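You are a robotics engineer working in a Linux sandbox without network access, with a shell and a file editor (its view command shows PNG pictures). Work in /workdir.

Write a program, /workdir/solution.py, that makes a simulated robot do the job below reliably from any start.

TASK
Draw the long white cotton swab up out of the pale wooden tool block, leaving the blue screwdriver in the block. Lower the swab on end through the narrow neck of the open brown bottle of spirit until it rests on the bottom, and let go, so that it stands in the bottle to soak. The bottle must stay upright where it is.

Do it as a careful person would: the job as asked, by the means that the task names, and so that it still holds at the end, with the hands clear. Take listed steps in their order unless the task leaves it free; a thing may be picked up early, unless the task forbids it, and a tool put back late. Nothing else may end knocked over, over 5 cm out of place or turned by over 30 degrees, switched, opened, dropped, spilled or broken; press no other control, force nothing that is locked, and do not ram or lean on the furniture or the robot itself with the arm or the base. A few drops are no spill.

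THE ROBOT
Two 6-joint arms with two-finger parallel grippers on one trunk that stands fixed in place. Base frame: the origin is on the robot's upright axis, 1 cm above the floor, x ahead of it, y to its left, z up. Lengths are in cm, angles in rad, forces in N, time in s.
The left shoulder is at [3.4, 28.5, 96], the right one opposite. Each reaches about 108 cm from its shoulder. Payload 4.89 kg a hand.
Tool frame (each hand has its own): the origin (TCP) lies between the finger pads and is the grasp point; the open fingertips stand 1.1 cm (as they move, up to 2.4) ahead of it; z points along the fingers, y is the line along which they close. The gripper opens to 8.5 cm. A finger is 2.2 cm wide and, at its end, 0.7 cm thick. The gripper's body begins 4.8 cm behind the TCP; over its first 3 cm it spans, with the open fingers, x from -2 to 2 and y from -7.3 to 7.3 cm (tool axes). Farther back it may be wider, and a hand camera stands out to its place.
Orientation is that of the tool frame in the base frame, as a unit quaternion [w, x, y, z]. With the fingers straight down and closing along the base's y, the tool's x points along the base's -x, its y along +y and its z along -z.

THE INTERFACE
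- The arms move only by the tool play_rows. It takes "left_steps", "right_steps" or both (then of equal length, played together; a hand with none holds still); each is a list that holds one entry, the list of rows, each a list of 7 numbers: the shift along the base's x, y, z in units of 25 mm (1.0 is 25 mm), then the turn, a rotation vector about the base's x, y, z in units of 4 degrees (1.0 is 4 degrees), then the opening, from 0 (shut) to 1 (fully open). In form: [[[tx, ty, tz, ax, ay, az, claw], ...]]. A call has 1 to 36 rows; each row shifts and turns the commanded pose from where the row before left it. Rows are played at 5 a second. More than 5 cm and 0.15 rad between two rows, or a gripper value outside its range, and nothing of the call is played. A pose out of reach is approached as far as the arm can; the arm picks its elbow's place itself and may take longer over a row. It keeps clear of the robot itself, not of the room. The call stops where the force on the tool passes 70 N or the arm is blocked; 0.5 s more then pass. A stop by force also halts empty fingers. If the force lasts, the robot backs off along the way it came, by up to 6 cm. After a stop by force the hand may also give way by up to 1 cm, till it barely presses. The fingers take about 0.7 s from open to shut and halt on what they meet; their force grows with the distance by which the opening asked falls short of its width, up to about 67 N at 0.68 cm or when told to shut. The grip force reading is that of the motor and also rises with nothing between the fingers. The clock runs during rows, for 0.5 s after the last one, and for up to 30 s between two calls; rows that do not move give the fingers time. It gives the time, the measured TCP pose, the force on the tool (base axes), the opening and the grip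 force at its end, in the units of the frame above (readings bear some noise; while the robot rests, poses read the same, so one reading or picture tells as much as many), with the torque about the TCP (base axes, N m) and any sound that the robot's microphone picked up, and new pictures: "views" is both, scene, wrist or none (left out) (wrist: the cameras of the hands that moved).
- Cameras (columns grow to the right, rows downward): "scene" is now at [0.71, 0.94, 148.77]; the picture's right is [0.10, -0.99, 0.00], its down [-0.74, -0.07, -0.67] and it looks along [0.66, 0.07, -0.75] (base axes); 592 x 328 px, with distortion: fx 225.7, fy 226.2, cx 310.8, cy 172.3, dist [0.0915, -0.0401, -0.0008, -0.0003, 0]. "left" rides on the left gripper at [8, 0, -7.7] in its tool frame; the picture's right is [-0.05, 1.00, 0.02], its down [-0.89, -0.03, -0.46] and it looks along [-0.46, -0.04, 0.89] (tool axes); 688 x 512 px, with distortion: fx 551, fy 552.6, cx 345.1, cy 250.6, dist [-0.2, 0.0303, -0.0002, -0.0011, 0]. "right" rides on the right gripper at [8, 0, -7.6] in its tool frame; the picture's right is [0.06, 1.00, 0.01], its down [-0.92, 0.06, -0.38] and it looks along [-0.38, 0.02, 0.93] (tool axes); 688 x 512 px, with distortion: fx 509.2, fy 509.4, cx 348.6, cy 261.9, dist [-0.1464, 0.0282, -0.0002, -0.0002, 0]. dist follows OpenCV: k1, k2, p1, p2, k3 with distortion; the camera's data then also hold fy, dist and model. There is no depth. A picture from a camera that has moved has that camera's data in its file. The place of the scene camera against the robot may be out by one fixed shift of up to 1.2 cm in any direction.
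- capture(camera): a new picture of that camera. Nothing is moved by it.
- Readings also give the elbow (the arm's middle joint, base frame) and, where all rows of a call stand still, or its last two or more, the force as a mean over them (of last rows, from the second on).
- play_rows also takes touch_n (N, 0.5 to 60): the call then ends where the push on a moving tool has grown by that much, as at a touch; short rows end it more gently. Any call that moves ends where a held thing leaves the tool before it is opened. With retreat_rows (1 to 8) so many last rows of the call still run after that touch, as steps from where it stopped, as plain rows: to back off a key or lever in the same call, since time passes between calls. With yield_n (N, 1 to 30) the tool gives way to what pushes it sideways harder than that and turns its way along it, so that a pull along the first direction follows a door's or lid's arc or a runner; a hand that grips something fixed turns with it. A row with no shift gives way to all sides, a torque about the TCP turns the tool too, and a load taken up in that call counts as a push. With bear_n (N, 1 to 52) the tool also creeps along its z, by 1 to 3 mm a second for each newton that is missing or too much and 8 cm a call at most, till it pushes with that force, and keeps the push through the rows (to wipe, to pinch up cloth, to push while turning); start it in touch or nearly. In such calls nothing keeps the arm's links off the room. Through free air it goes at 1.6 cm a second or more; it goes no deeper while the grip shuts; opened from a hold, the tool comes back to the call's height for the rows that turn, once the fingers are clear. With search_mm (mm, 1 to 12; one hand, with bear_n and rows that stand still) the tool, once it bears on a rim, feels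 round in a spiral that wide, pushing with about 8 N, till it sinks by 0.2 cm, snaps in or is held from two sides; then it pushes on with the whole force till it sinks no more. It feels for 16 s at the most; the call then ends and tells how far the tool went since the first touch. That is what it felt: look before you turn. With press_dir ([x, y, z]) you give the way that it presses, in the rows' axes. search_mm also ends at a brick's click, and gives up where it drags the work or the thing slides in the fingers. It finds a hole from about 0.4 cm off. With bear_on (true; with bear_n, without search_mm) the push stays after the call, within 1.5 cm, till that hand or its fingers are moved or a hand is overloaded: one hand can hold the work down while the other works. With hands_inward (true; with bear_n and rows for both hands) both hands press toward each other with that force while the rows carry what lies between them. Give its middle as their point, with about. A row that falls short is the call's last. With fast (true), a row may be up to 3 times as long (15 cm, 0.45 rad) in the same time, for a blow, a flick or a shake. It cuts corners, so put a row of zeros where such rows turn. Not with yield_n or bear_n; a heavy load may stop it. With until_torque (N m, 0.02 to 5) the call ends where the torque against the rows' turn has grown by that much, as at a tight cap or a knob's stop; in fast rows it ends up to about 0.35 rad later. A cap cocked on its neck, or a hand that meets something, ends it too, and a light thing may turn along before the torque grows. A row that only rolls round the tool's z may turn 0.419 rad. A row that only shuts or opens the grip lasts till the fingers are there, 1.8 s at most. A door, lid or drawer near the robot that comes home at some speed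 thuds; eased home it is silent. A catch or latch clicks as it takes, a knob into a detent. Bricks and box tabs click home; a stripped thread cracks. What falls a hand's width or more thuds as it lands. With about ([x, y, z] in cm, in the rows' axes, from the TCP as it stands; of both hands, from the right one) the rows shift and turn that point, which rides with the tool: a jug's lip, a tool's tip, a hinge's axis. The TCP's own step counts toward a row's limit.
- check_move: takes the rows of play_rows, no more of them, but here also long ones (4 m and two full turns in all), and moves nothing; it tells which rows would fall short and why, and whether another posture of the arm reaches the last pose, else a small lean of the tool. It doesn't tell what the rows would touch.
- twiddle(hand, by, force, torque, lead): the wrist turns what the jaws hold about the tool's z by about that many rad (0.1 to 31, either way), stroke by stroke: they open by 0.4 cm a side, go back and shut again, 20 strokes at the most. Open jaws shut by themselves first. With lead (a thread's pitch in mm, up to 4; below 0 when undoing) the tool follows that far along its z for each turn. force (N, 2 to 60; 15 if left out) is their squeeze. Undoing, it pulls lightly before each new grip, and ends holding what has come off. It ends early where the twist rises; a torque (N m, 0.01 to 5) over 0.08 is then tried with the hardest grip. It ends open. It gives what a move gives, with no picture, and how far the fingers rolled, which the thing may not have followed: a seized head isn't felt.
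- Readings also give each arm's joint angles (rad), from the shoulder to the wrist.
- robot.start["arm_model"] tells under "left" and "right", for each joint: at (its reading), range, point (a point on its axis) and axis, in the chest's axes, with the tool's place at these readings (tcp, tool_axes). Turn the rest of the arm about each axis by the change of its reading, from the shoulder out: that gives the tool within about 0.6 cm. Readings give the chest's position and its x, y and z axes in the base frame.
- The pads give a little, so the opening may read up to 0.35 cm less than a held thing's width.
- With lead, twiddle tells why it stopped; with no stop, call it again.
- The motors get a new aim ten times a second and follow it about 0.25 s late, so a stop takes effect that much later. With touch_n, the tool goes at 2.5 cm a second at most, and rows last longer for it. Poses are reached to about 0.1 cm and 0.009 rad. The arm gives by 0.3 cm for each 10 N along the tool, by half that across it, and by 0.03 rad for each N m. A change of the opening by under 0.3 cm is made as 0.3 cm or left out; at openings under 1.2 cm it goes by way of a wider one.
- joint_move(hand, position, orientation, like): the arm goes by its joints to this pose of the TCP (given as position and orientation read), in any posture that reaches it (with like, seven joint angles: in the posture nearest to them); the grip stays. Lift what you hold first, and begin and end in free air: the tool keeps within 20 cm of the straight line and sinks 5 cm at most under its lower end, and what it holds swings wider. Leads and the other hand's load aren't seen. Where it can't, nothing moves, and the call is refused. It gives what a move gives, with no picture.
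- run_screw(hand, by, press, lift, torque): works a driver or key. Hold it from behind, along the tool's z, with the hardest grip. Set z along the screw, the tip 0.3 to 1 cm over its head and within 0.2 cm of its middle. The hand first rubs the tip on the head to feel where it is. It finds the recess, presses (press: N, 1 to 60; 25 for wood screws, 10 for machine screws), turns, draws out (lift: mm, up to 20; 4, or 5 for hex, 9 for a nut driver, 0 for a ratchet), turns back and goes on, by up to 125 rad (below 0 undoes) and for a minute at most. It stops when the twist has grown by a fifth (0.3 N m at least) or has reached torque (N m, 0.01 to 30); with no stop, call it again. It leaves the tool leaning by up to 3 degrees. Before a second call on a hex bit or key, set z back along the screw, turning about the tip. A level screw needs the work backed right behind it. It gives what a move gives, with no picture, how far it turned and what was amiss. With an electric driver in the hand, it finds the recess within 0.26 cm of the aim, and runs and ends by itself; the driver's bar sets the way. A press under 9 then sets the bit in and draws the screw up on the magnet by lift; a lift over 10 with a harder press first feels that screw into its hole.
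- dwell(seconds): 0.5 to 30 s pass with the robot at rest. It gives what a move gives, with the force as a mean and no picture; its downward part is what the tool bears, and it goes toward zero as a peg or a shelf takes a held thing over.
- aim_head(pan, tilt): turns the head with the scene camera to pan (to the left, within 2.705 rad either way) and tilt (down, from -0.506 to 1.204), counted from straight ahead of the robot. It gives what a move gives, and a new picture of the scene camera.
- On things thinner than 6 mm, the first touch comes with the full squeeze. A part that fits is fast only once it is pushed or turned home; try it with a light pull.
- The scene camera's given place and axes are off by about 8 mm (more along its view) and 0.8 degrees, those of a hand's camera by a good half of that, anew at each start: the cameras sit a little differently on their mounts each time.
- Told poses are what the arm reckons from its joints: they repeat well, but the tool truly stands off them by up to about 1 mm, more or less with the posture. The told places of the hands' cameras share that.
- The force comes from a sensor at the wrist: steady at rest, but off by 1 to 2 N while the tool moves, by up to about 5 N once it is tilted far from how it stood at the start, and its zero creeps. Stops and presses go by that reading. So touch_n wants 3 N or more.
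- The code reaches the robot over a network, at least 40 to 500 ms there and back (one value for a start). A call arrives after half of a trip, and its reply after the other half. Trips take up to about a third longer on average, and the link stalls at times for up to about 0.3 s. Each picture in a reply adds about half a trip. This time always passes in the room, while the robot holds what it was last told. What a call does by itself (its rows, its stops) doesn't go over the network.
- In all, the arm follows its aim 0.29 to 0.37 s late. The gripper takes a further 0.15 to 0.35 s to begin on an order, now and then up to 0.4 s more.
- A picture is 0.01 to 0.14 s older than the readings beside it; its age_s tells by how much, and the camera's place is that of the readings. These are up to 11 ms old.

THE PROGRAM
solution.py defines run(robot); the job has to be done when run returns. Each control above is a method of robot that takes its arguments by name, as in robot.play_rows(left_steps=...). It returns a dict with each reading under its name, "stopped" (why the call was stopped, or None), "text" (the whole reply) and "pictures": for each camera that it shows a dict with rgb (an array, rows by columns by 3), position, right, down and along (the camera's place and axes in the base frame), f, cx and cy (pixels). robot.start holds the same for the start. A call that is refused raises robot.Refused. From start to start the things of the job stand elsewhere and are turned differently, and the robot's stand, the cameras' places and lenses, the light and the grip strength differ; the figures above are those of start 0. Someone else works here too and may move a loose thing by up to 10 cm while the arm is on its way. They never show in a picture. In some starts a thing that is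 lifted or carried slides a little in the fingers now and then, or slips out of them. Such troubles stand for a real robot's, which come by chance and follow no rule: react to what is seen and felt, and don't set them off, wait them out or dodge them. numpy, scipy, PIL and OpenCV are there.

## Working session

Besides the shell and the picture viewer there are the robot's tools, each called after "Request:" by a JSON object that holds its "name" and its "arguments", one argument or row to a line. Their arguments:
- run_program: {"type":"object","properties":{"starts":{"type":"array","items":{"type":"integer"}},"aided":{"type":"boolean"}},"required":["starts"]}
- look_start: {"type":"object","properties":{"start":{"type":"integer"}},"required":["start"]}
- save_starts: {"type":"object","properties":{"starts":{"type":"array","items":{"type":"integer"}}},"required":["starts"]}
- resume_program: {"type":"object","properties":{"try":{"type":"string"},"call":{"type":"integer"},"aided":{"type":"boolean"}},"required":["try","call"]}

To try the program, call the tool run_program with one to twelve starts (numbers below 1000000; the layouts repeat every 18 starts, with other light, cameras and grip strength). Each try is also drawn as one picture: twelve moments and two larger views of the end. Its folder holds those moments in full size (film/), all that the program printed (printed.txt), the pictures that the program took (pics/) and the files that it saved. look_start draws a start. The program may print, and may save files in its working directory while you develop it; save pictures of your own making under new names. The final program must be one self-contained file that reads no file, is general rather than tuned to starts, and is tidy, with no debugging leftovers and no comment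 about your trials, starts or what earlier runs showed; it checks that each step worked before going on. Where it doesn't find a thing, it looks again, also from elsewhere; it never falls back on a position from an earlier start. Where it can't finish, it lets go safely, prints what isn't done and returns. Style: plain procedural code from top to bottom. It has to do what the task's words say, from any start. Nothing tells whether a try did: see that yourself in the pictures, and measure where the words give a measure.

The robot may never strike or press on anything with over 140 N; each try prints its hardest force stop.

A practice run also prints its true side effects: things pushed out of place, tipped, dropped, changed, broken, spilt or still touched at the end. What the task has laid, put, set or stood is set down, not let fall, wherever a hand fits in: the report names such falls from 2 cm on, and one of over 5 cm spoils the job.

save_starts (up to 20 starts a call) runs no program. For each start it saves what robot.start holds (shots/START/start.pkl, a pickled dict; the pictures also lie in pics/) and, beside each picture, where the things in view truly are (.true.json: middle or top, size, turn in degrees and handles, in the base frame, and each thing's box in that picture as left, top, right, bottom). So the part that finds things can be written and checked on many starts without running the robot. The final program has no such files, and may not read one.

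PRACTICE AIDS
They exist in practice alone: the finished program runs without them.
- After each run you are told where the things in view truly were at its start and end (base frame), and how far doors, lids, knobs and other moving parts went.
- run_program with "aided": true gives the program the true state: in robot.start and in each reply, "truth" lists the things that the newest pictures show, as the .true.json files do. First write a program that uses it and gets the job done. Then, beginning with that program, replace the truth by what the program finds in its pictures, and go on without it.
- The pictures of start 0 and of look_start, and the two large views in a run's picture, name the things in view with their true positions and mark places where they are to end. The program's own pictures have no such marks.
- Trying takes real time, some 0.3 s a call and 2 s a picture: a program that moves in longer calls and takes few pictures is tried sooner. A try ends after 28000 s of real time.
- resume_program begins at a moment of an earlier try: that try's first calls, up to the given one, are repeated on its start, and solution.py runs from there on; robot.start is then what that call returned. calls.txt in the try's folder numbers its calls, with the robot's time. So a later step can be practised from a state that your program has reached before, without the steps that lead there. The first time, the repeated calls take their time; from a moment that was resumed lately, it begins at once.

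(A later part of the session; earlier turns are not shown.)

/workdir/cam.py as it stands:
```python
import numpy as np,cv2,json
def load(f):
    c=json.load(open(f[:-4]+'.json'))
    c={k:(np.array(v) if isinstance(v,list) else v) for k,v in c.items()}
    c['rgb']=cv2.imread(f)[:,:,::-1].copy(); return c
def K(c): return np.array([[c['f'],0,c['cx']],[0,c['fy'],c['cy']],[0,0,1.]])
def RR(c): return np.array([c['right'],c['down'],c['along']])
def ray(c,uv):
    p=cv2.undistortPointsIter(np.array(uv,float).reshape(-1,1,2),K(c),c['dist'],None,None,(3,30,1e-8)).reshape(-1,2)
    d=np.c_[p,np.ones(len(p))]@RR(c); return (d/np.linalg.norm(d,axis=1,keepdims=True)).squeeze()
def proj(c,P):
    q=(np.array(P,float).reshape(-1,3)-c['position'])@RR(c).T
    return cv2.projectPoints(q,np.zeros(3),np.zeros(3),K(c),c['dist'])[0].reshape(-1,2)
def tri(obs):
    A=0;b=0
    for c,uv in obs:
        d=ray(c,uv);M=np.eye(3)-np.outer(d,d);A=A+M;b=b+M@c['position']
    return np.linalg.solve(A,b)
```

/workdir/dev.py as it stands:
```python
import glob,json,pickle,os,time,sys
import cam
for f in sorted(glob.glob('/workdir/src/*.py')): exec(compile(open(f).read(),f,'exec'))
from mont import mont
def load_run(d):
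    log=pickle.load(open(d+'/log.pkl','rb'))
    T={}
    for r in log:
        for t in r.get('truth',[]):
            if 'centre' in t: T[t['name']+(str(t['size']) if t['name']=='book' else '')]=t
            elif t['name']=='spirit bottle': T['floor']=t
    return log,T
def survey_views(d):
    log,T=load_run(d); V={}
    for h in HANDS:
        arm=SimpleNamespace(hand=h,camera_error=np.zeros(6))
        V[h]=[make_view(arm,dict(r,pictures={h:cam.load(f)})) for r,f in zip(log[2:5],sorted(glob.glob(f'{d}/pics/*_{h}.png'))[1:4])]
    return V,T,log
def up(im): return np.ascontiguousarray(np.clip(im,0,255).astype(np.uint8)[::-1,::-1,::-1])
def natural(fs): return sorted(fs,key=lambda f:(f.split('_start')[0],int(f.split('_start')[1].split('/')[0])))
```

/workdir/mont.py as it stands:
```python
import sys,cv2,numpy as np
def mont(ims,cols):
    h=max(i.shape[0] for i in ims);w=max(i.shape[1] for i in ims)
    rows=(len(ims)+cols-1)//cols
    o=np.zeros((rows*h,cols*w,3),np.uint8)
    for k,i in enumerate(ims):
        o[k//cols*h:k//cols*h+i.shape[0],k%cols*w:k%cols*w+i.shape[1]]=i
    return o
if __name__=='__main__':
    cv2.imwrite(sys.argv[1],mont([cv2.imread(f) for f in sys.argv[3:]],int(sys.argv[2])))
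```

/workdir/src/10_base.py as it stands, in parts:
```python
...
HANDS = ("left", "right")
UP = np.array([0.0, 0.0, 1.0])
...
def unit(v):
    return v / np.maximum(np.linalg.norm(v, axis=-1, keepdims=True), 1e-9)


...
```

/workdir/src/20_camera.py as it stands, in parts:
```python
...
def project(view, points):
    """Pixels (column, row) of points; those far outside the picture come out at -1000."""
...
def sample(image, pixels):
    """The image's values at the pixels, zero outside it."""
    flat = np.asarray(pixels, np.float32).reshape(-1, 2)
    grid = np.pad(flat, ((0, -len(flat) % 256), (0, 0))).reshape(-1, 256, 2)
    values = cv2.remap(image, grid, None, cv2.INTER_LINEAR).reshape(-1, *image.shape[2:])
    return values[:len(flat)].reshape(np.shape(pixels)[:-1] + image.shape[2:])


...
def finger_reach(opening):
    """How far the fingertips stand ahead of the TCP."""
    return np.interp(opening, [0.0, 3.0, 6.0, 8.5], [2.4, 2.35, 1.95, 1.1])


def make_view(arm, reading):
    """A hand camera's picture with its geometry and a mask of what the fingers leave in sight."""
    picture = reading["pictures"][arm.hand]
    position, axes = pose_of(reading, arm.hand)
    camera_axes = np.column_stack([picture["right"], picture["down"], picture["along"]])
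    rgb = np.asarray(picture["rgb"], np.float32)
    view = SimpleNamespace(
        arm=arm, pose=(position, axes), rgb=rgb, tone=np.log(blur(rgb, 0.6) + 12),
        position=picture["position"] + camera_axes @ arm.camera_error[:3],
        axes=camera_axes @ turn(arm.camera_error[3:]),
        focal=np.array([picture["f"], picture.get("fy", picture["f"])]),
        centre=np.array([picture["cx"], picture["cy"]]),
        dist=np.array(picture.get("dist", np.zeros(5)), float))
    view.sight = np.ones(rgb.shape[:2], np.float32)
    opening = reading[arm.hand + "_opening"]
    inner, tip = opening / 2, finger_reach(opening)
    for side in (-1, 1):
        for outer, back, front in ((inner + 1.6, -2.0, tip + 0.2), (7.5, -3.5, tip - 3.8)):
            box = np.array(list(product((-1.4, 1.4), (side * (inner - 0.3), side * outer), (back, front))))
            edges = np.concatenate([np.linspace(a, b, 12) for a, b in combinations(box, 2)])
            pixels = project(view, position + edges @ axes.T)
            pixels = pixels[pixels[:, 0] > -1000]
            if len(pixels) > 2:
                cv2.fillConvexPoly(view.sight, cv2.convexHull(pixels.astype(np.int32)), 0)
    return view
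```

View /workdir/tmp/a.png

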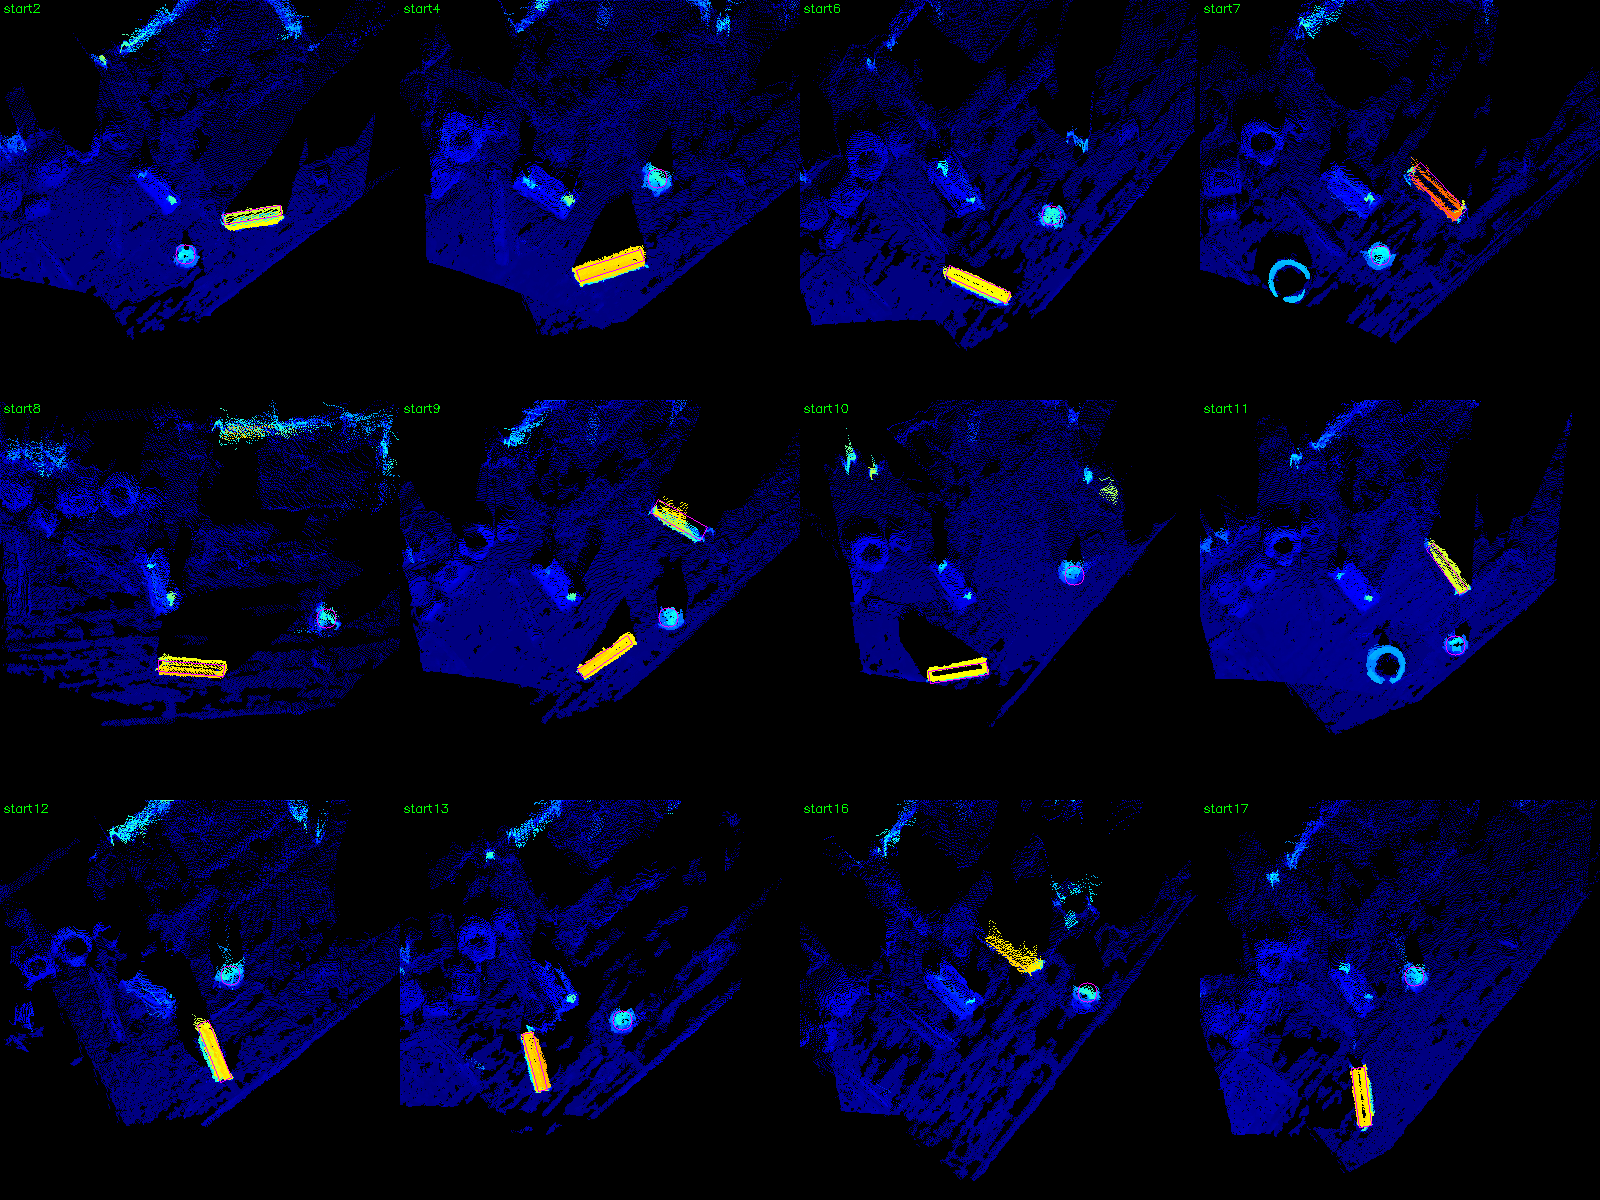

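```bash
cd /workdir; cat > t_crop.py <<'E'
from dev import *
ims=[];ims2=[]
for d in natural(glob.glob('runs/006_*')):
    V,T,log=survey_views(d)
    for h in HANDS:
        v=V[h][0]
        for L,p in((ims,np.array(T['cotton swab']['centre'])),(ims2,np.array(T['floor']['top'])+6*UP)):
            u=project(v,p)
            L.append(cv2.resize(up(cv2.getRectSubPix(v.rgb.astype(np.uint8),(66,120),tuple(u))),None,fx=2.4,fy=2.4,interpolation=cv2.INTER_CUBIC))
cv2.imwrite('tmp/a.png',mont(ims+ims2,12))
E
python3 t_crop.py
```

```text
(no output)
```

View /workdir/tmp/a.png

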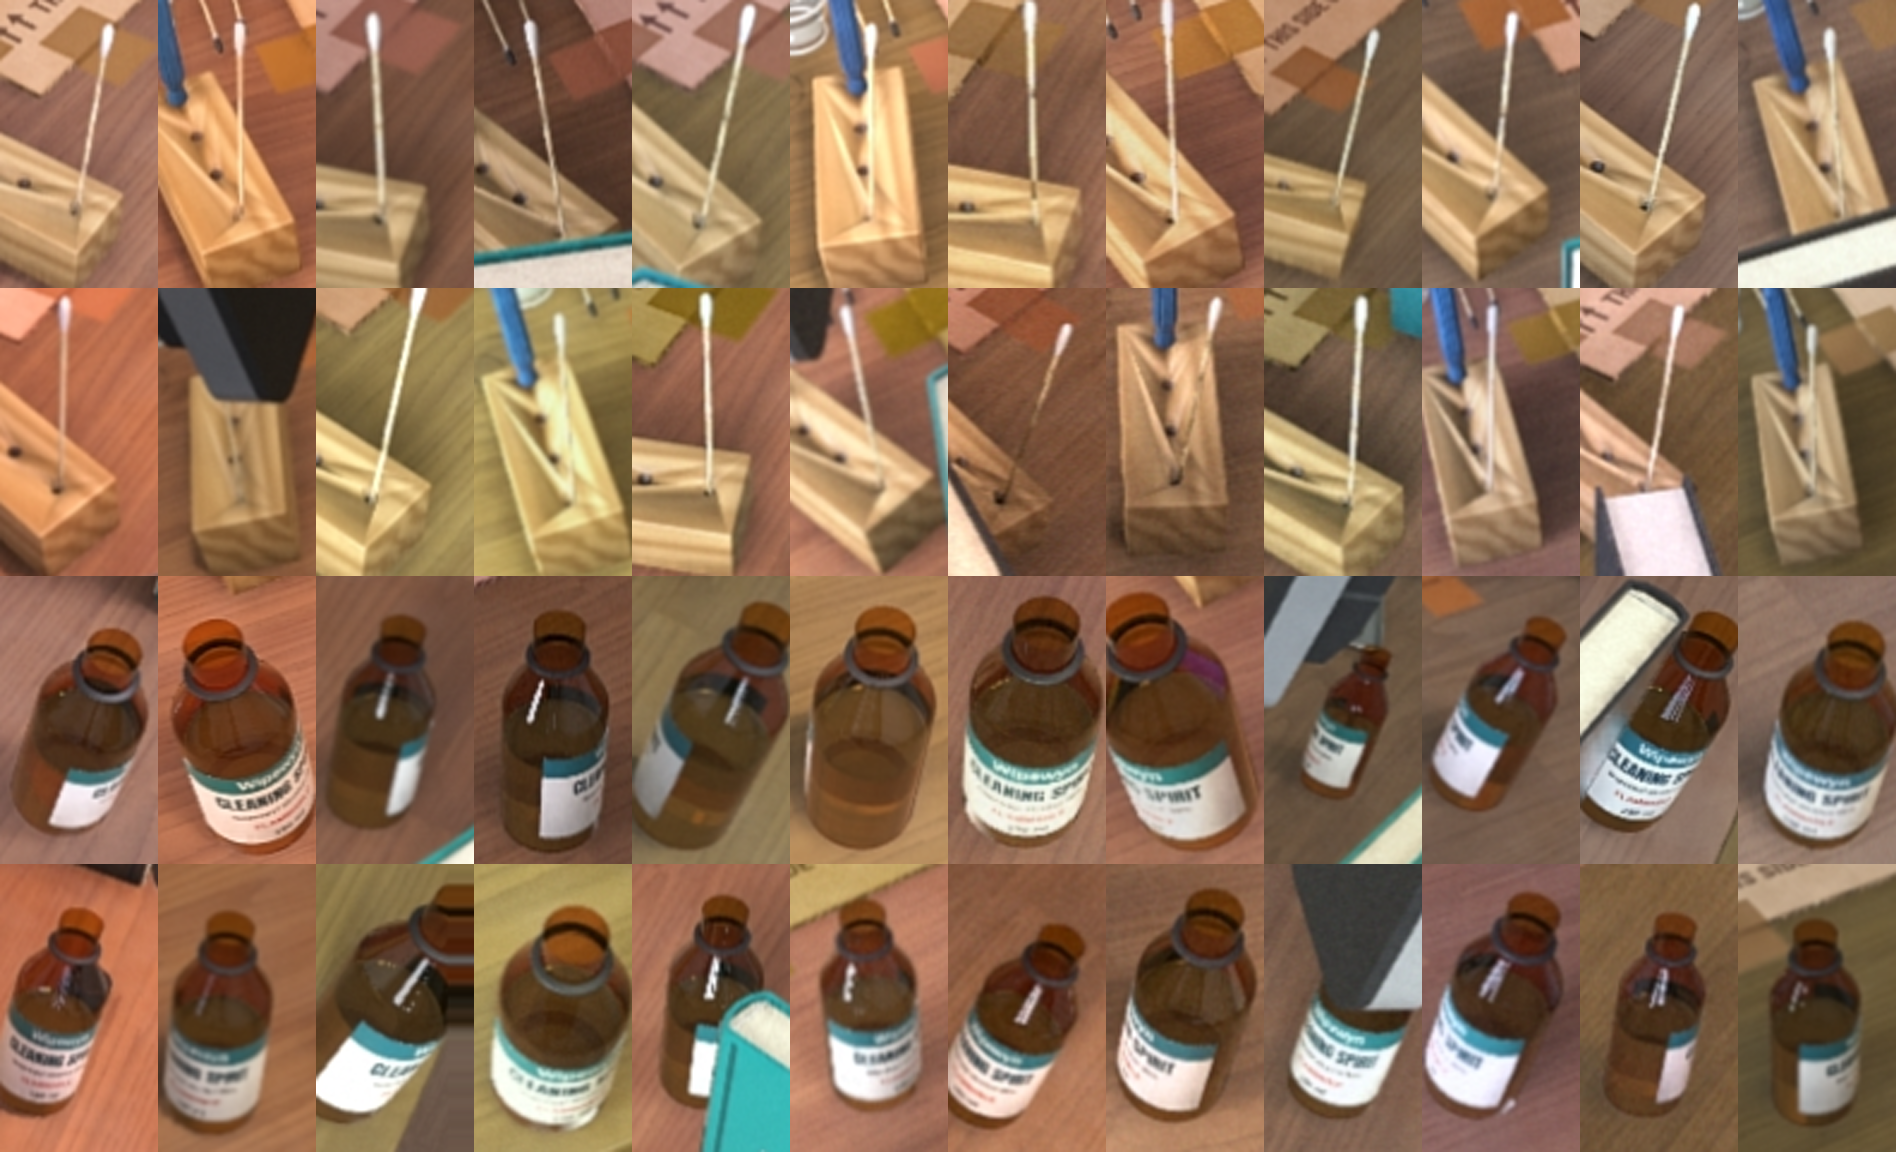

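```bash
cd /workdir; cat > src/40_bottle.py <<'E'
# ---------------------------------------------------------------- seeing the bottle

# Radius over depth below the mouth, both as fractions of the bottle's height.
BOTTLE_DEPTH = [0.0, 0.14, 0.141, 0.17, 0.171, 0.19, 0.31, 0.40, 0.97, 1.0]
BOTTLE_RADIUS = [0.09, 0.09, 0.118, 0.118, 0.09, 0.10, 0.17, 0.196, 0.196, 0.18]


def bottle_outline(eye):
    """Outline points and outward normals of a bottle of height 1 with its mouth at the origin."""
    depths = np.union1d(np.linspace(0, 1, 51), BOTTLE_DEPTH)
    radii = np.interp(depths, BOTTLE_DEPTH, BOTTLE_RADIUS)
    toward = unit(eye * [1, 1, 0])
    sideways = np.cross(UP, toward)
    spots = []
    for depth in np.r_[0.01:0.13:0.02, 0.2:0.5:0.025, 0.5:0.97:0.06]:
        lower, radius, upper = np.interp(depth + np.array([0.005, 0, -0.005]), BOTTLE_DEPTH, BOTTLE_RADIUS)
        cosine = (radius + (upper - lower) / 0.01 * (eye[2] + depth)) / (eye @ toward)
        if abs(cosine) < 1:
            spots += [(depth, radius, sign * np.arccos(cosine)) for sign in (-1, 1)]
    for depth, count in ((0.0, 28), (BOTTLE_DEPTH[2], 28), (BOTTLE_DEPTH[6], 28), (0.98, 20)):
        radius = np.interp(depth, BOTTLE_DEPTH, BOTTLE_RADIUS)
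        spots += [(depth, radius, angle) for angle in np.arange(count) * 2 * np.pi / count]
    depth, radius, angle = np.array(spots).T
    outward = np.outer(np.cos(angle), toward) + np.outer(np.sin(angle), sideways)
    points = outward * radius[:, None] - np.outer(depth, UP)
    share = (eye[2] + depths) / (eye[2] + depth[:, None])
    crossing = eye[:2] + share[..., None] * (points - eye)[:, None, :2]
    free = (np.linalg.norm(crossing, axis=-1) - radii).min(1) > -0.004
    normals = unit(np.cross(np.cross(UP, outward), points - eye))
    normals *= np.sign((normals * outward).sum(1))[:, None]
    return points[free], normals[free]


E
cat > t_prof.py <<'E'
from dev import *
import dev
arm=SimpleNamespace(hand='left',camera_error=np.zeros(6))
def V(f): return make_view(arm,{'pictures':{'left':cam.load(f)},'left_position':[0,0,0],'left_orientation':[1,0,0,0],'left_opening':0})
items=[(V(f),np.array([84,-14.1,90.1]),13.0) for f in ['runs/003_start0/pics/008_left.png','runs/004_start0/pics/008_left.png','runs/004_start0/pics/009_right.png','runs/004_start0/pics/010_right.png','runs/003_start0/pics/001_left.png']]
def score(v,m,H):
    p,n=bottle_outline((v.position-m)/H); P=m+p*H; d=1.2*np.linalg.norm(v.position-m)/v.focal[0]
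    a,b=project(v,P+n*d),project(v,P-n*d)
    ok=(a[:,1]>3)&(b[:,1]>3)
    return np.sqrt(np.linalg.norm(sample(v.tone,a)-sample(v.tone,b),axis=1))[ok].sum()/len(p)
def fit(v,m,H):
    f=lambda x:-score(v,m+v.axes@x,H)
    x0=min((np.array([a,b,0]) for a in np.arange(-.8,.81,.1) for b in np.arange(-.8,.81,.1)),key=f)
    r=minimize(f,x0,method='Nelder-Mead',options=dict(initial_simplex=x0+np.r_[np.zeros((1,3)),np.diag([.1,.1,.5])],xatol=.005))
    return m+v.axes@r.x,r.x,r.fun
ims=[]
for v,m,H in items:
    m,x,f=fit(v,m,H);print(x,f)
    p,n=bottle_outline((v.position-m)/H);u=project(v,m+p*H)
    c=np.round(project(v,m-2.8*UP)+[0,-15])
    im=cv2.resize(cv2.getRectSubPix(v.rgb.astype(np.uint8),(131,181),tuple(c)),None,fx=3,fy=3,interpolation=cv2.INTER_CUBIC)
    im=(255*(im/255.)**.7).astype(np.uint8)
    for q in (u-c+[65,90])*3+1: cv2.circle(im,tuple(np.round(q).astype(int).tolist()),1,(0,255,0),-1)
    ims.append(up(im))
cv2.imwrite('tmp/a.png',mont(ims,5))
E
python3 t_prof.py
```

```text
[ 0.29972762 -0.12134528  0.25765897] -0.5474644899368286
[ 0.32914476 -0.09208271 -0.22143433] -0.8619667887687683
[ 0.32855664 -0.16299862  0.28672177] -0.8717554211616516
[-0.68943901 -0.51080913 -0.05275045] -0.7638763785362244
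[ 0.31228931 -0.12788632 -0.05625172] -0.9184550642967224
```

View /workdir/tmp/a.png

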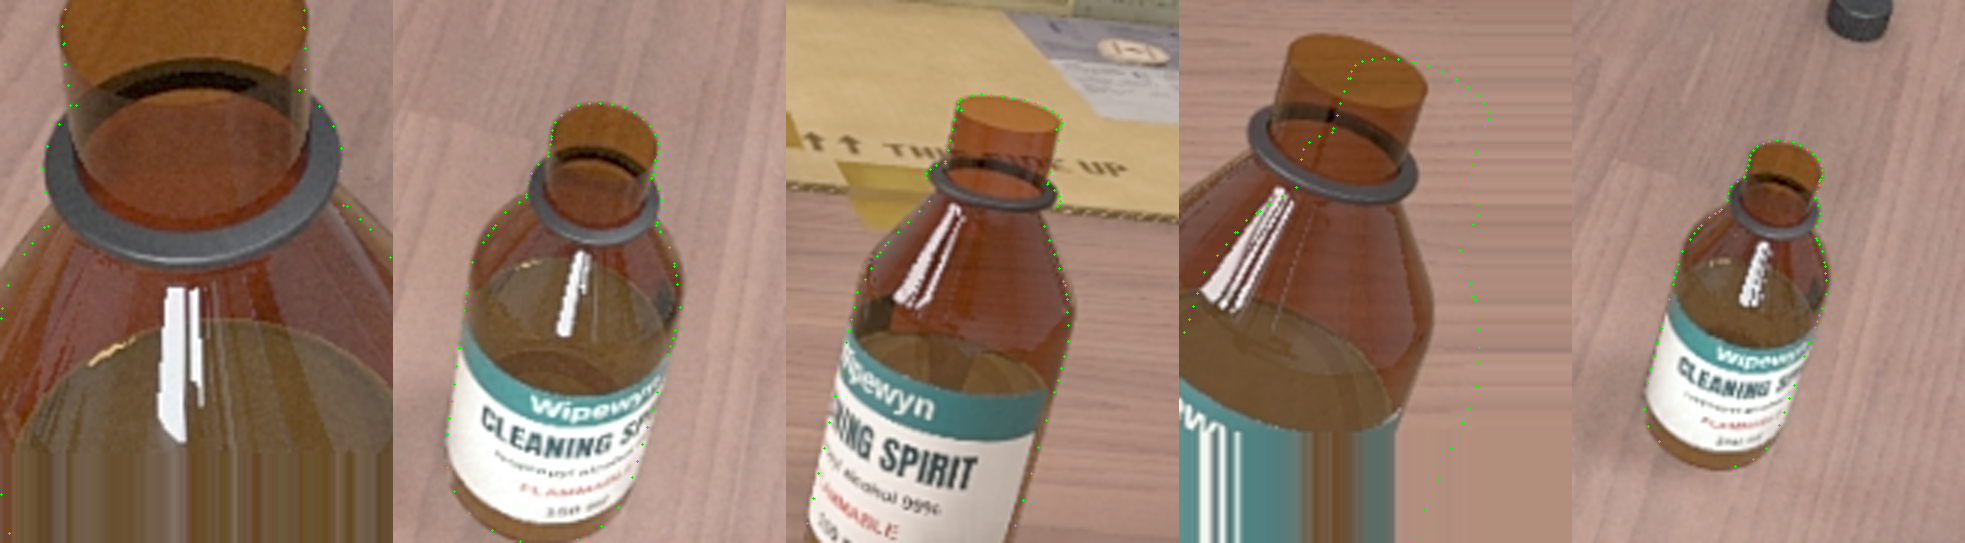

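```bash
cd /workdir; cat > t_fing.py <<'E'
from dev import *
ims=[]
for d in natural(glob.glob('runs/006_*'))[::2]:
    V,T,log=survey_views(d)
    h='left' if len(ims)%4 else 'right'
    v=V[h][0]; o=log[2][h+'_opening']; p,R=v.pose
    for side in(-1,1):
        c=np.round(project(v,p+R@[0.5,side*(o/2+.3),-.6]))
        im=cv2.resize(cv2.getRectSubPix(v.rgb.astype(np.uint8),(151,181),tuple(c)),None,fx=3,fy=3,interpolation=cv2.INTER_CUBIC)
        im=(255*(im/255.)**.7).astype(np.uint8)
        for y in(0,.12,.75):
          for x in (1.1,-1.1):
            u=project(v,p+np.array([[x,side*(o/2+y),z] for z in (1.1,0.5,0,-1,-2,-2.65)])@R.T)
            for q in (u-c+[75,90])*3+1: cv2.circle(im,tuple(np.round(q).astype(int).tolist()),2,(0,255,0) if x>0 else (255,0,0),-1)
        ims.append(im[:,:,::-1])
cv2.imwrite('tmp/a.png',mont(ims[:8],4))
E
python3 t_fing.py
```

```text
(no output)
```

View /workdir/tmp/a.png

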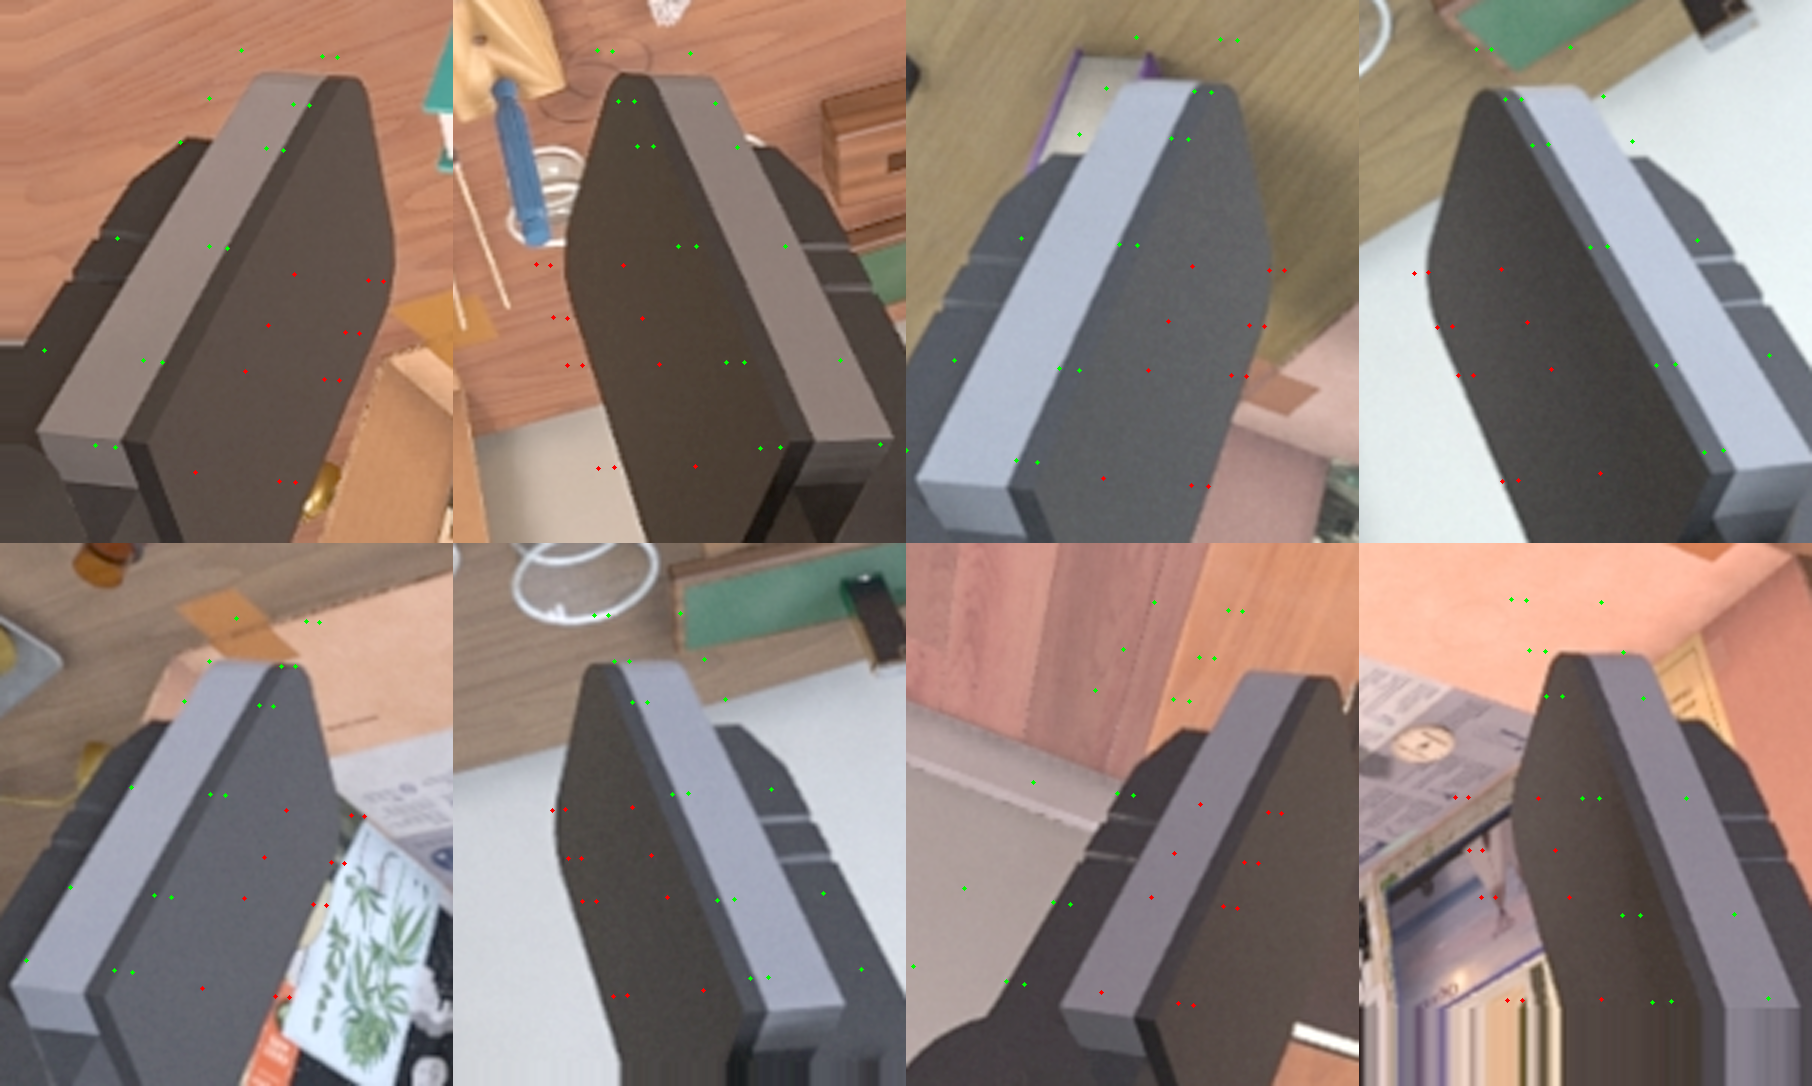

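```bash
cd /workdir; cat > src/25_calib.py <<'E'
def camera_error(view, opening):
    """The shift that makes the camera see the pale side faces of the two open fingers where they are."""
    inner, outer, tip = opening / 2 + 0.12, opening / 2 + 0.75, finger_reach(opening)
    edges = [(inner, z, 1, 0) for z in np.linspace(tip - 3.6, tip - 0.6, 14)]
    edges += [(outer, z, -1, 0) for z in np.linspace(tip - 3.6, tip - 1.5, 10)]
    edges += [(y, z, 0, 1) for y in np.linspace(inner + 0.08, outer - 0.08, 5) for z in (tip - 0.3, tip - 3.75)]
    y, z, across, along = np.array([(side * y, z, side * a, b) for y, z, a, b in edges for side in (-1, 1)]).T
    position, axes = view.pose
    points = position + np.column_stack([np.full_like(y, 1.1), y, z]) @ axes.T
    normals = np.column_stack([0 * y, across, 1.5 * along]) @ axes.T

    def fit(shift, gap):
        seen = points - (shift @ view.axes.T)[..., None, :]
        step = sample(view.tone, project(view, seen + gap * normals)) - sample(view.tone, project(view, seen - gap * normals))
        step = np.where(along > 0, np.abs(step).mean(-1), step.mean(-1))
        return np.tanh(step / 0.4).mean(-1)

    shift = np.zeros(3)
    for span, count, gap in ((1.3, 27, 0.12), (0.2, 17, 0.05), (0.04, 9, 0.03)):
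        shifts = shift + np.array(list(product(np.linspace(-span, span, count), repeat=3)))
        scores = fit(shifts, gap)
        shift = shifts[scores.argmax()]
    return shift, scores.max()


E
cat > t_cal.py <<'E'
from dev import *
E=[];ims=[]
for s in range(36):
    r=pickle.load(open(f'shots/{s}/start.pkl','rb'))
    for h in HANDS:
        arm=SimpleNamespace(hand=h,camera_error=np.zeros(6))
        t=time.time();e,q=camera_error(make_view(arm,r),r[h+'_opening']);E.append([*e,q])
        d=f'runs/006_start{s}'
        if os.path.exists(d):
            V,T,log=survey_views(d)
            print(s,h,e.round(2),round(q,2),[np.round(camera_error(v,8.51)[0]-e,2).tolist() for v in V[h][:2]])
E=np.array(E);print(E.mean(0),E.std(0),E.min(0),E.max(0));print(np.sort(np.linalg.norm(E[:,:3],axis=1)).round(2))
E
python3 t_cal.py
```

```text
2 left [ 0.26 -0.09 -0.21] 0.55 [[0.0, 0.01, 0.0], [-0.01, 0.01, 0.0]]
2 right [-0.12  0.01 -0.16] 0.56 [[-0.09, 0.0, 0.12], [-0.02, 0.01, 0.05]]
4 left [-0.39 -0.13  0.19] 0.57 [[0.02, 0.02, 0.04], [0.03, 0.04, 0.02]]
4 right [0.19 0.14 0.06] 0.52 [[0.01, 0.04, 0.0], [0.0, 0.03, 0.02]]
6 left [ 0.06 -0.11 -0.02] 0.65 [[-0.01, -0.01, 0.03], [0.0, -0.02, -0.02]]
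6 right [-0.34 -0.04  0.02] 0.57 [[-0.02, 0.05, -0.04], [-0.02, 0.04, -0.12]]
7 left [ 0.15  0.04 -0.01] 0.52 [[-0.04, -0.0, 0.03], [-0.12, -0.06, -0.07]]
7 right [-0.26  0.32 -0.1 ] 0.69 [[-0.03, 0.02, 0.01], [-0.07, -0.01, -0.09]]
8 left [ 0.09 -0.06 -0.06] 0.48 [[0.02, 0.03, -0.04], [0.05, 0.04, -0.0]]
8 right [ 0.09 -0.08  0.19] 0.49 [[0.07, -0.09, -0.09], [0.01, 0.02, 0.0]]
9 left [ 0.09 -0.03 -0.12] 0.59 [[0.01, 0.01, 0.06], [0.02, 0.01, 0.06]]
9 right [ 0.45  0.34 -0.47] 0.56 [[-0.05, 0.03, 0.08], [-0.1, 0.03, 0.13]]
10 left [-0.53 -0.43 -0.55] 0.52 [[-0.03, 0.02, 0.01], [-0.02, 0.06, 0.09]]
10 right [-0.36  0.02 -1.34] 0.47 [[-0.02, -0.03, 0.0], [-0.01, 0.0, 0.0]]
11 left [-0.38 -0.13  0.36] 0.58 [[0.0, -0.04, 0.04], [-0.02, -0.04, 0.05]]
11 right [ 0.09 -0.01 -0.88] 0.58 [[0.02, 0.03, 0.05], [0.07, -0.02, 0.02]]
12 left [-0.19 -0.06 -0.15] 0.46 [[0.01, -0.02, 0.04], [0.01, -0.01, 0.04]]
12 right [-0.19 -0.04 -0.22] 0.66 [[0.03, -0.02, 0.02], [0.01, -0.01, 0.02]]
13 left [ 0.    0.29 -0.6 ] 0.56 [[0.01, 0.0, -0.02], [0.04, -0.07, 0.11]]
13 right [ 0.21 -0.37 -0.01] 0.54 [[-0.08, 0.33, -0.45], [-0.1, 0.13, -0.05]]
16 left [0.28 0.28 0.69] 0.64 [[0.0, -0.05, 0.04], [0.01, 0.0, 0.02]]
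16 right [-0.04  0.04  0.73] 0.69 [[-0.01, 0.0, 0.01], [-0.01, 0.02, 0.04]]
17 left [ 0.24 -0.48  0.06] 0.64 [[0.03, 0.07, -0.07], [0.0, 0.05, -0.11]]
17 right [-0.33  0.34 -0.11] 0.57 [[0.02, -0.01, -0.06], [-0.01, -0.01, -0.04]]
[-0.01027778  0.00826389 -0.12902778  0.5579713 ] [0.24866992 0.26171995 0.56114568 0.06632122] [-0.535      -0.595      -1.415       0.39415246] [0.645      0.635      1.19       0.68946224]
[0.13 0.13 0.15 0.15 0.15 0.18 0.2  0.23 0.24 0.24 0.25 0.28 0.29 0.3
 0.32 0.34 0.34 0.34 0.35 0.35 0.39 0.39 0.4  0.42 0.43 0.43 0.44 0.45
 0.47 0.47 0.48 0.49 0.49 0.51 0.52 0.53 0.53 0.55 0.56 0.57 0.59 0.61
 0.61 0.63 0.64 0.67 0.68 0.7  0.71 0.73 0.73 0.76 0.77 0.77 0.79 0.8
 0.82 0.83 0.85 0.85 0.86 0.87 0.89 0.89 1.12 1.19 1.2  1.21 1.21 1.38
 1.48 1.56]
```

```bash
cd /workdir; cat > src/25_calib.py <<'E'
def camera_error(views, opening):
    """The shift that makes a camera see the pale side faces of its two open fingers where they are."""
    inner, outer, tip = opening / 2 + 0.12, opening / 2 + 0.75, finger_reach(opening)
    edges = [(inner, z, 1, 0) for z in np.linspace(tip - 3.6, tip - 0.6, 14)]
    edges += [(outer, z, -1, 0) for z in np.linspace(tip - 3.6, tip - 1.5, 10)]
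    edges += [(y, z, 0, 1) for y in np.linspace(inner + 0.08, outer - 0.08, 6) for z in (tip - 0.3, tip - 3.75)]
    y, z, across, along = np.array([(side * y, z, side * a, b) for y, z, a, b in edges for side in (-1, 1)]).T
    first = views[0]
    position, axes = first.pose
    points = position + np.column_stack([np.full_like(y, 1.1), y, z]) @ axes.T
    normals = np.column_stack([0 * y, across, 1.5 * along]) @ axes.T
    shift = np.zeros(3)
    for span, count, gap in ((1.1, 23, 0.12), (0.2, 17, 0.05), (0.04, 9, 0.03)):
        shifts = shift + np.array(list(product(np.linspace(-span, span, count), repeat=3))) * [1, 1, 2]
        seen = points - (shifts @ first.axes.T)[:, None]
        inside, outside = project(first, seen + gap * normals), project(first, seen - gap * normals)
        scores = 0
        for view in views:
            step = sample(view.tone, inside) - sample(view.tone, outside)
            scores += np.tanh(np.where(along > 0, np.abs(step).mean(-1), step.mean(-1)) / 0.4).mean(-1)
        shift = shifts[scores.argmax()]
    return shift if scores.max() > 0.2 * len(views) else np.zeros(3)


E
sed -i 's/camera_axes @ arm.camera_error\[:3\],/camera_axes @ arm.camera_error, axes=camera_axes,/; /axes=camera_axes @ turn/d' src/20_camera.py
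python3 - <<'E'
s=open('dev.py').read()
i=s.index('def survey_views');j=s.index('def up(')
s=s[:i]+'''def survey_views(d,cal=True):
    log,T=load_run(d); V={}
    for h in HANDS:
        arm=SimpleNamespace(hand=h,camera_error=np.zeros(3))
        mk=lambda:[make_view(arm,dict(r,pictures={h:cam.load(f)})) for r,f in zip(log[2:5],sorted(glob.glob(f'{d}/pics/*_{h}.png'))[1:4])]
        if cal:
            f=f'{d}/cal_{h}.npy'
            if not os.path.exists(f): np.save(f,camera_error(mk(),log[2][h+'_opening']))
            arm.camera_error=np.load(f)
        V[h]=mk()
    return V,T,log
'''+s[j:]
open('dev.py','w').write(s)
s=open('src/40_bottle.py').read()
s+='''def fit_bottle(view, mouth, height):
    """The mouth's place that lays the outline on the picture's edges, and the share that then fits."""
    share = 0.0
    for reach in (5, 3, 2):
        points, normals = bottle_outline((view.position - mouth) / height)
        points = points * height
        pixels = project(view, mouth + points)
        across = unit(project(view, mouth + points + 0.05 * normals) - pixels)
        offsets = np.arange(-reach - 1, reach + 1.01, 0.25)
        probes = pixels[:, None] + offsets[:, None] * across[:, None]
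        seen = sample(view.sight, probes).min(1) > 0.99
        if seen.sum() < 20:
            return mouth, 0.0
        tones = sample(view.tone, probes[seen])
        step = tones[:, 8:] - tones[:, :-8]
        glass = points[seen, 2] > -0.5 * height
        edge = np.where(glass[:, None], step[..., 1:].mean(-1), np.abs(step).mean(-1))
        found = pixels[seen] + offsets[4:-4][edge.argmax(1), None] * across[seen]
        weight = np.clip(edge.max(1) / 0.15, 0, 1) * np.where(glass, 1, 0.5)

        def misfit(place):
            return ((project(view, place + points[seen]) - found) * across[seen]).sum(1)

        mouth = least_squares(lambda place: np.r_[weight * misfit(place), 0.5 * (place - mouth)],
                              mouth, loss="cauchy", f_scale=0.7).x
        slack = 0.6 + 0.04 * view.focal[0] / np.linalg.norm(mouth - view.position)
        share = np.mean(((np.abs(misfit(mouth)) < slack) & (edge.max(1) > 0.06))[glass])
    return mouth, share


'''
open('src/40_bottle.py','w').write(s)
E
cat > t_prof.py <<'E'
from dev import *
import dev
arm=SimpleNamespace(hand='left',camera_error=np.zeros(3))
def V(f): return make_view(arm,{'pictures':{'left':cam.load(f)},'left_position':[0,0,0],'left_orientation':[1,0,0,0],'left_opening':0})
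items=[(V(f),np.array([84,-14.1,90.1]),13.0) for f in ['runs/003_start0/pics/008_left.png','runs/004_start0/pics/008_left.png','runs/004_start0/pics/009_right.png','runs/004_start0/pics/010_right.png','runs/003_start0/pics/001_left.png']]
for d in natural(glob.glob('runs/006_*')):
    VV,T,log=survey_views(d)
    H=T['spirit bottle']['size'][2] if 'spirit bottle' in T else T['cotton swab']['size'][2]*.84
    for h in HANDS: items.append((VV[h][0],np.array(T['floor']['top'])+UP*H*.968,H))
def score(v,m,H,pn):
    p,n=pn; P=m+p*H; d=1.2*np.linalg.norm(v.position-m)/v.focal[0]
    a,b=project(v,P+n*d),project(v,P-n*d)
    ok=(sample(v.sight,a)>.99)&(sample(v.sight,b)>.99)
    return np.sqrt(np.linalg.norm(sample(v.tone,a)-sample(v.tone,b),axis=1))[ok].sum()/len(p)
fits=[]
for v,m,H in items:
    pn=bottle_outline((v.position-m)/H)
    x0=max((np.array([a,b,0]) for a in np.arange(-1,1.01,.1) for b in np.arange(-1,1.01,.1)),key=lambda x:score(v,m+v.axes@x,H,pn))
    m2,q=fit_bottle(v,m+v.axes@x0,H)
    d=unit(m-v.position);r=unit(np.cross(d,UP))
    print(np.round([(m2-m)@r,(m2-m)@np.cross(d,r),(m2-m)@d],2),round(q,2),round(np.linalg.norm(m-v.position)))
    fits.append((v,m2,H,q))
# residual profile
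acc={}
for k,(v,m,H,q) in enumerate(fits):
    if q<.6: continue
    p,n=bottle_outline((v.position-m)/H);o=np.arange(-.3,.301,.01);d=1.0*np.linalg.norm(v.position-m)/v.focal[0]
    P=(m+p*H)[:,None]+o[:,None]*n[:,None]
    e=(sample(v.tone,project(v,P+n[:,None]*d))-sample(v.tone,project(v,P-n[:,None]*d)))[...,1:].mean(-1)
    for pi,ei in zip(p,e):
        if ei.max()>.12 and ei.max()<2: acc.setdefault(round(-pi[2],3),[[],[]])[k>4].append(o[ei.argmax()]/H)
for k in sorted(acc): print(k,[(len(a),round(float(np.median(a)),3)) for a in acc[k] if a],end='; ')
E
python3 t_prof.py
```

```text
[-0.28  0.08 -0.08] 0.95 16
[-0.29  0.15  1.1 ] 0.67 37
[-0.38  0.3   0.4 ] 0.67 36
[-0.39  0.16  0.2 ] 0.68 30
[-0.26  0.21  1.66] 0.9 54
[0.15 0.2  0.84] 0.78 45
[0.13 0.27 1.47] 0.82 46
[-0.27  0.54  1.17] 0.68 64
[-0.12  0.47  0.94] 0.84 61
[0.4  0.2  1.27] 0.84 58
[ 0.42  0.25 -0.54] 0.71 47
[0.07 0.03 1.5 ] 0.71 45
[-0.18 -0.31  2.19] 0.7 47
[ 0.72  0.79 -0.08] 0.0 95
[-0.11 -0.06  2.77] 0.92 72
[ 0.09 -0.31  2.2 ] 0.75 60
[ 0.38 -0.1   1.7 ] 0.8 48
[-0.38  0.15  2.66] 0.84 59
[-0.24  0.13  2.38] 0.83 54
[-0.07 -0.47  0.13] 0.88 50
[0.38 0.12 1.04] 0.78 39
[ 0.3  -0.38  0.26] 0.8 62
[ 0.2  -0.11  3.12] 0.8 59
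[0.03 0.41 2.69] 0.77 60
[ 0.11 -0.36  0.59] 0.84 50
[ 0.35 -0.12  0.15] 0.0 65
[-0.32 -0.14  2.9 ] 0.85 52
[-0.14  0.42  1.7 ] 0.94 66
[ 0.18 -0.01  1.6 ] 0.9 59
-0.0 [(87, -0.001), (356, -0.001)]; 0.01 [(10, 0.0), (43, 0.002)]; 0.03 [(10, -0.0), (41, -0.001)]; 0.05 [(10, -0.001), (35, -0.005)]; 0.07 [(8, -0.001), (27, -0.006)]; 0.09 [(4, -0.001), (4, -0.003)]; 0.11 [(2, 0.0)]; 0.141 [(50, 0.0), (197, -0.002)]; 0.2 [(2, -0.008)]; 0.225 [(4, 0.005)]; 0.25 [(6, 0.005), (21, 0.002)]; 0.275 [(10, 0.007), (27, 0.003)]; 0.3 [(10, 0.007), (29, 0.003)]; 0.31 [(30, 0.011), (133, 0.006)]; 0.325 [(10, 0.013), (43, 0.011)]; 0.35 [(10, 0.014), (43, 0.011)]; 0.375 [(10, 0.011), (43, 0.012)]; 0.4 [(10, 0.003), (43, 0.003)]; 0.425 [(10, 0.001), (44, 0.001)]; 0.45 [(9, 0.002), (43, 0.002)]; 0.475 [(8, 0.001), (44, 0.002)]; 0.5 [(8, 0.002), (43, -0.002)]; 0.56 [(5, -0.008), (43, -0.007)]; 0.62 [(6, -0.02), (36, -0.014)]; 0.68 [(7, -0.01), (34, -0.01)]; 0.74 [(5, -0.023), (29, -0.01)]; 0.8 [(3, -0.018), (25, -0.005)]; 0.86 [(1, 0.005), (20, -0.014)]; 0.92 [(3, -0.019), (16, 0.006)]; 0.98 [(17, 0.023), (109, 0.019)]; 
```

```bash
cd /workdir; python3 - <<'E'
s=open('src/40_bottle.py').read()
s=s.replace("[0.0, 0.14, 0.141, 0.17, 0.171, 0.19, 0.31, 0.40, 0.97, 1.0]","[0.0, 0.14, 0.141, 0.165, 0.166, 0.18, 0.345, 1.0]")
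s=s.replace("[0.09, 0.09, 0.118, 0.118, 0.09, 0.10, 0.17, 0.196, 0.196, 0.18]","[0.089, 0.089, 0.118, 0.118, 0.089, 0.095, 0.196, 0.196]")
s=s.replace("(0.98, 20)","(1.0, 20)")
open('src/40_bottle.py','w').write(s)
E
python3 t_prof.py | cut -c1-1500 | tr '\n' ' '
```

```text
[-0.29  0.08 -0.03] 0.89 16 [-0.27  0.18  0.37] 0.88 37 [-0.38  0.3   0.8 ] 0.82 36 [-0.38  0.15  0.12] 0.9 30 [-0.25  0.25  0.82] 1.0 54 [0.16 0.2  0.9 ] 0.96 45 [0.11 0.27 1.4 ] 0.94 46 [-0.25  0.53  1.09] 0.83 64 [-0.12  0.48  0.5 ] 0.91 61 [0.39 0.25 0.81] 0.98 58 [0.42 0.23 0.3 ] 0.91 47 [0.08 0.05 1.2 ] 0.98 45 [-0.15 -0.26  1.14] 0.89 47 [ 0.56 -0.06  0.24] 0.0 95 [-0.12 -0.03  2.22] 0.87 72 [ 0.08 -0.3   1.53] 0.8 60 [ 0.39 -0.1   1.76] 1.0 48 [-0.37  0.16  1.34] 0.91 59 [-0.24  0.14  2.86] 0.98 54 [-0.09 -0.43  1.26] 0.96 50 [0.4  0.12 1.22] 1.0 39 [ 0.28 -0.38  0.67] 0.8 62 [ 0.19 -0.11  3.7 ] 0.81 59 [0.03 0.43 1.8 ] 0.94 60 [ 0.11 -0.34  0.51] 0.98 50 [ 0.36 -1.04  0.48] 0.0 65 [-0.32 -0.12  2.49] 0.93 52 [-0.17  0.45  1.13] 0.92 66 [0.18 0.01 1.35] 0.97 59 -0.0 [(87, 0.0), (358, 0.0)]; 0.01 [(10, 0.001), (43, 0.002)]; 0.03 [(10, -0.0), (41, -0.001)]; 0.05 [(10, -0.002), (33, -0.005)]; 0.07 [(8, -0.0), (25, -0.004)]; 0.09 [(4, 0.0), (2, -0.007)]; 0.11 [(2, 0.002)]; 0.141 [(50, -0.002), (195, -0.002)]; 0.2 [(2, -0.01)]; 0.225 [(4, 0.003)]; 0.25 [(4, 0.003), (21, 0.002)]; 0.275 [(8, 0.003), (27, 0.001)]; 0.3 [(10, 0.002), (27, 0.001)]; 0.325 [(10, 0.005), (31, 0.001)]; 0.345 [(44, -0.001), (227, 0.0)]; 0.35 [(10, -0.001), (43, 0.001)]; 0.375 [(10, 0.001), (43, 0.001)]; 0.4 [(10, 0.0), (43, 0.0)]; 0.425 [(10, -0.0), (44, -0.0)]; 0.45 [(9, 0.002), (44, 0.0)]; 0.475 [(9, 0.002), (44, 0.0)]; 0.5 [(8, 0.001), (44, -0.002)]; 0.56 [(6, -0.017), (43, -0.008)]; 0.62 [(4, -0.018), (37, -0.016)]; 0.68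 [(7, -0.017), (28, -0.005)]; 0.74 [(4, -0.008), (29, -0.008)]; 0.8 [(2, -0.007), (24, -0.008)]; 0.86 [(2, -0.007), (20, -0.019)]; 0.92 [(2, -0.004), (16, 0.007)]; 1.0 [(29, -0.001), (183, 0.004)];  
```

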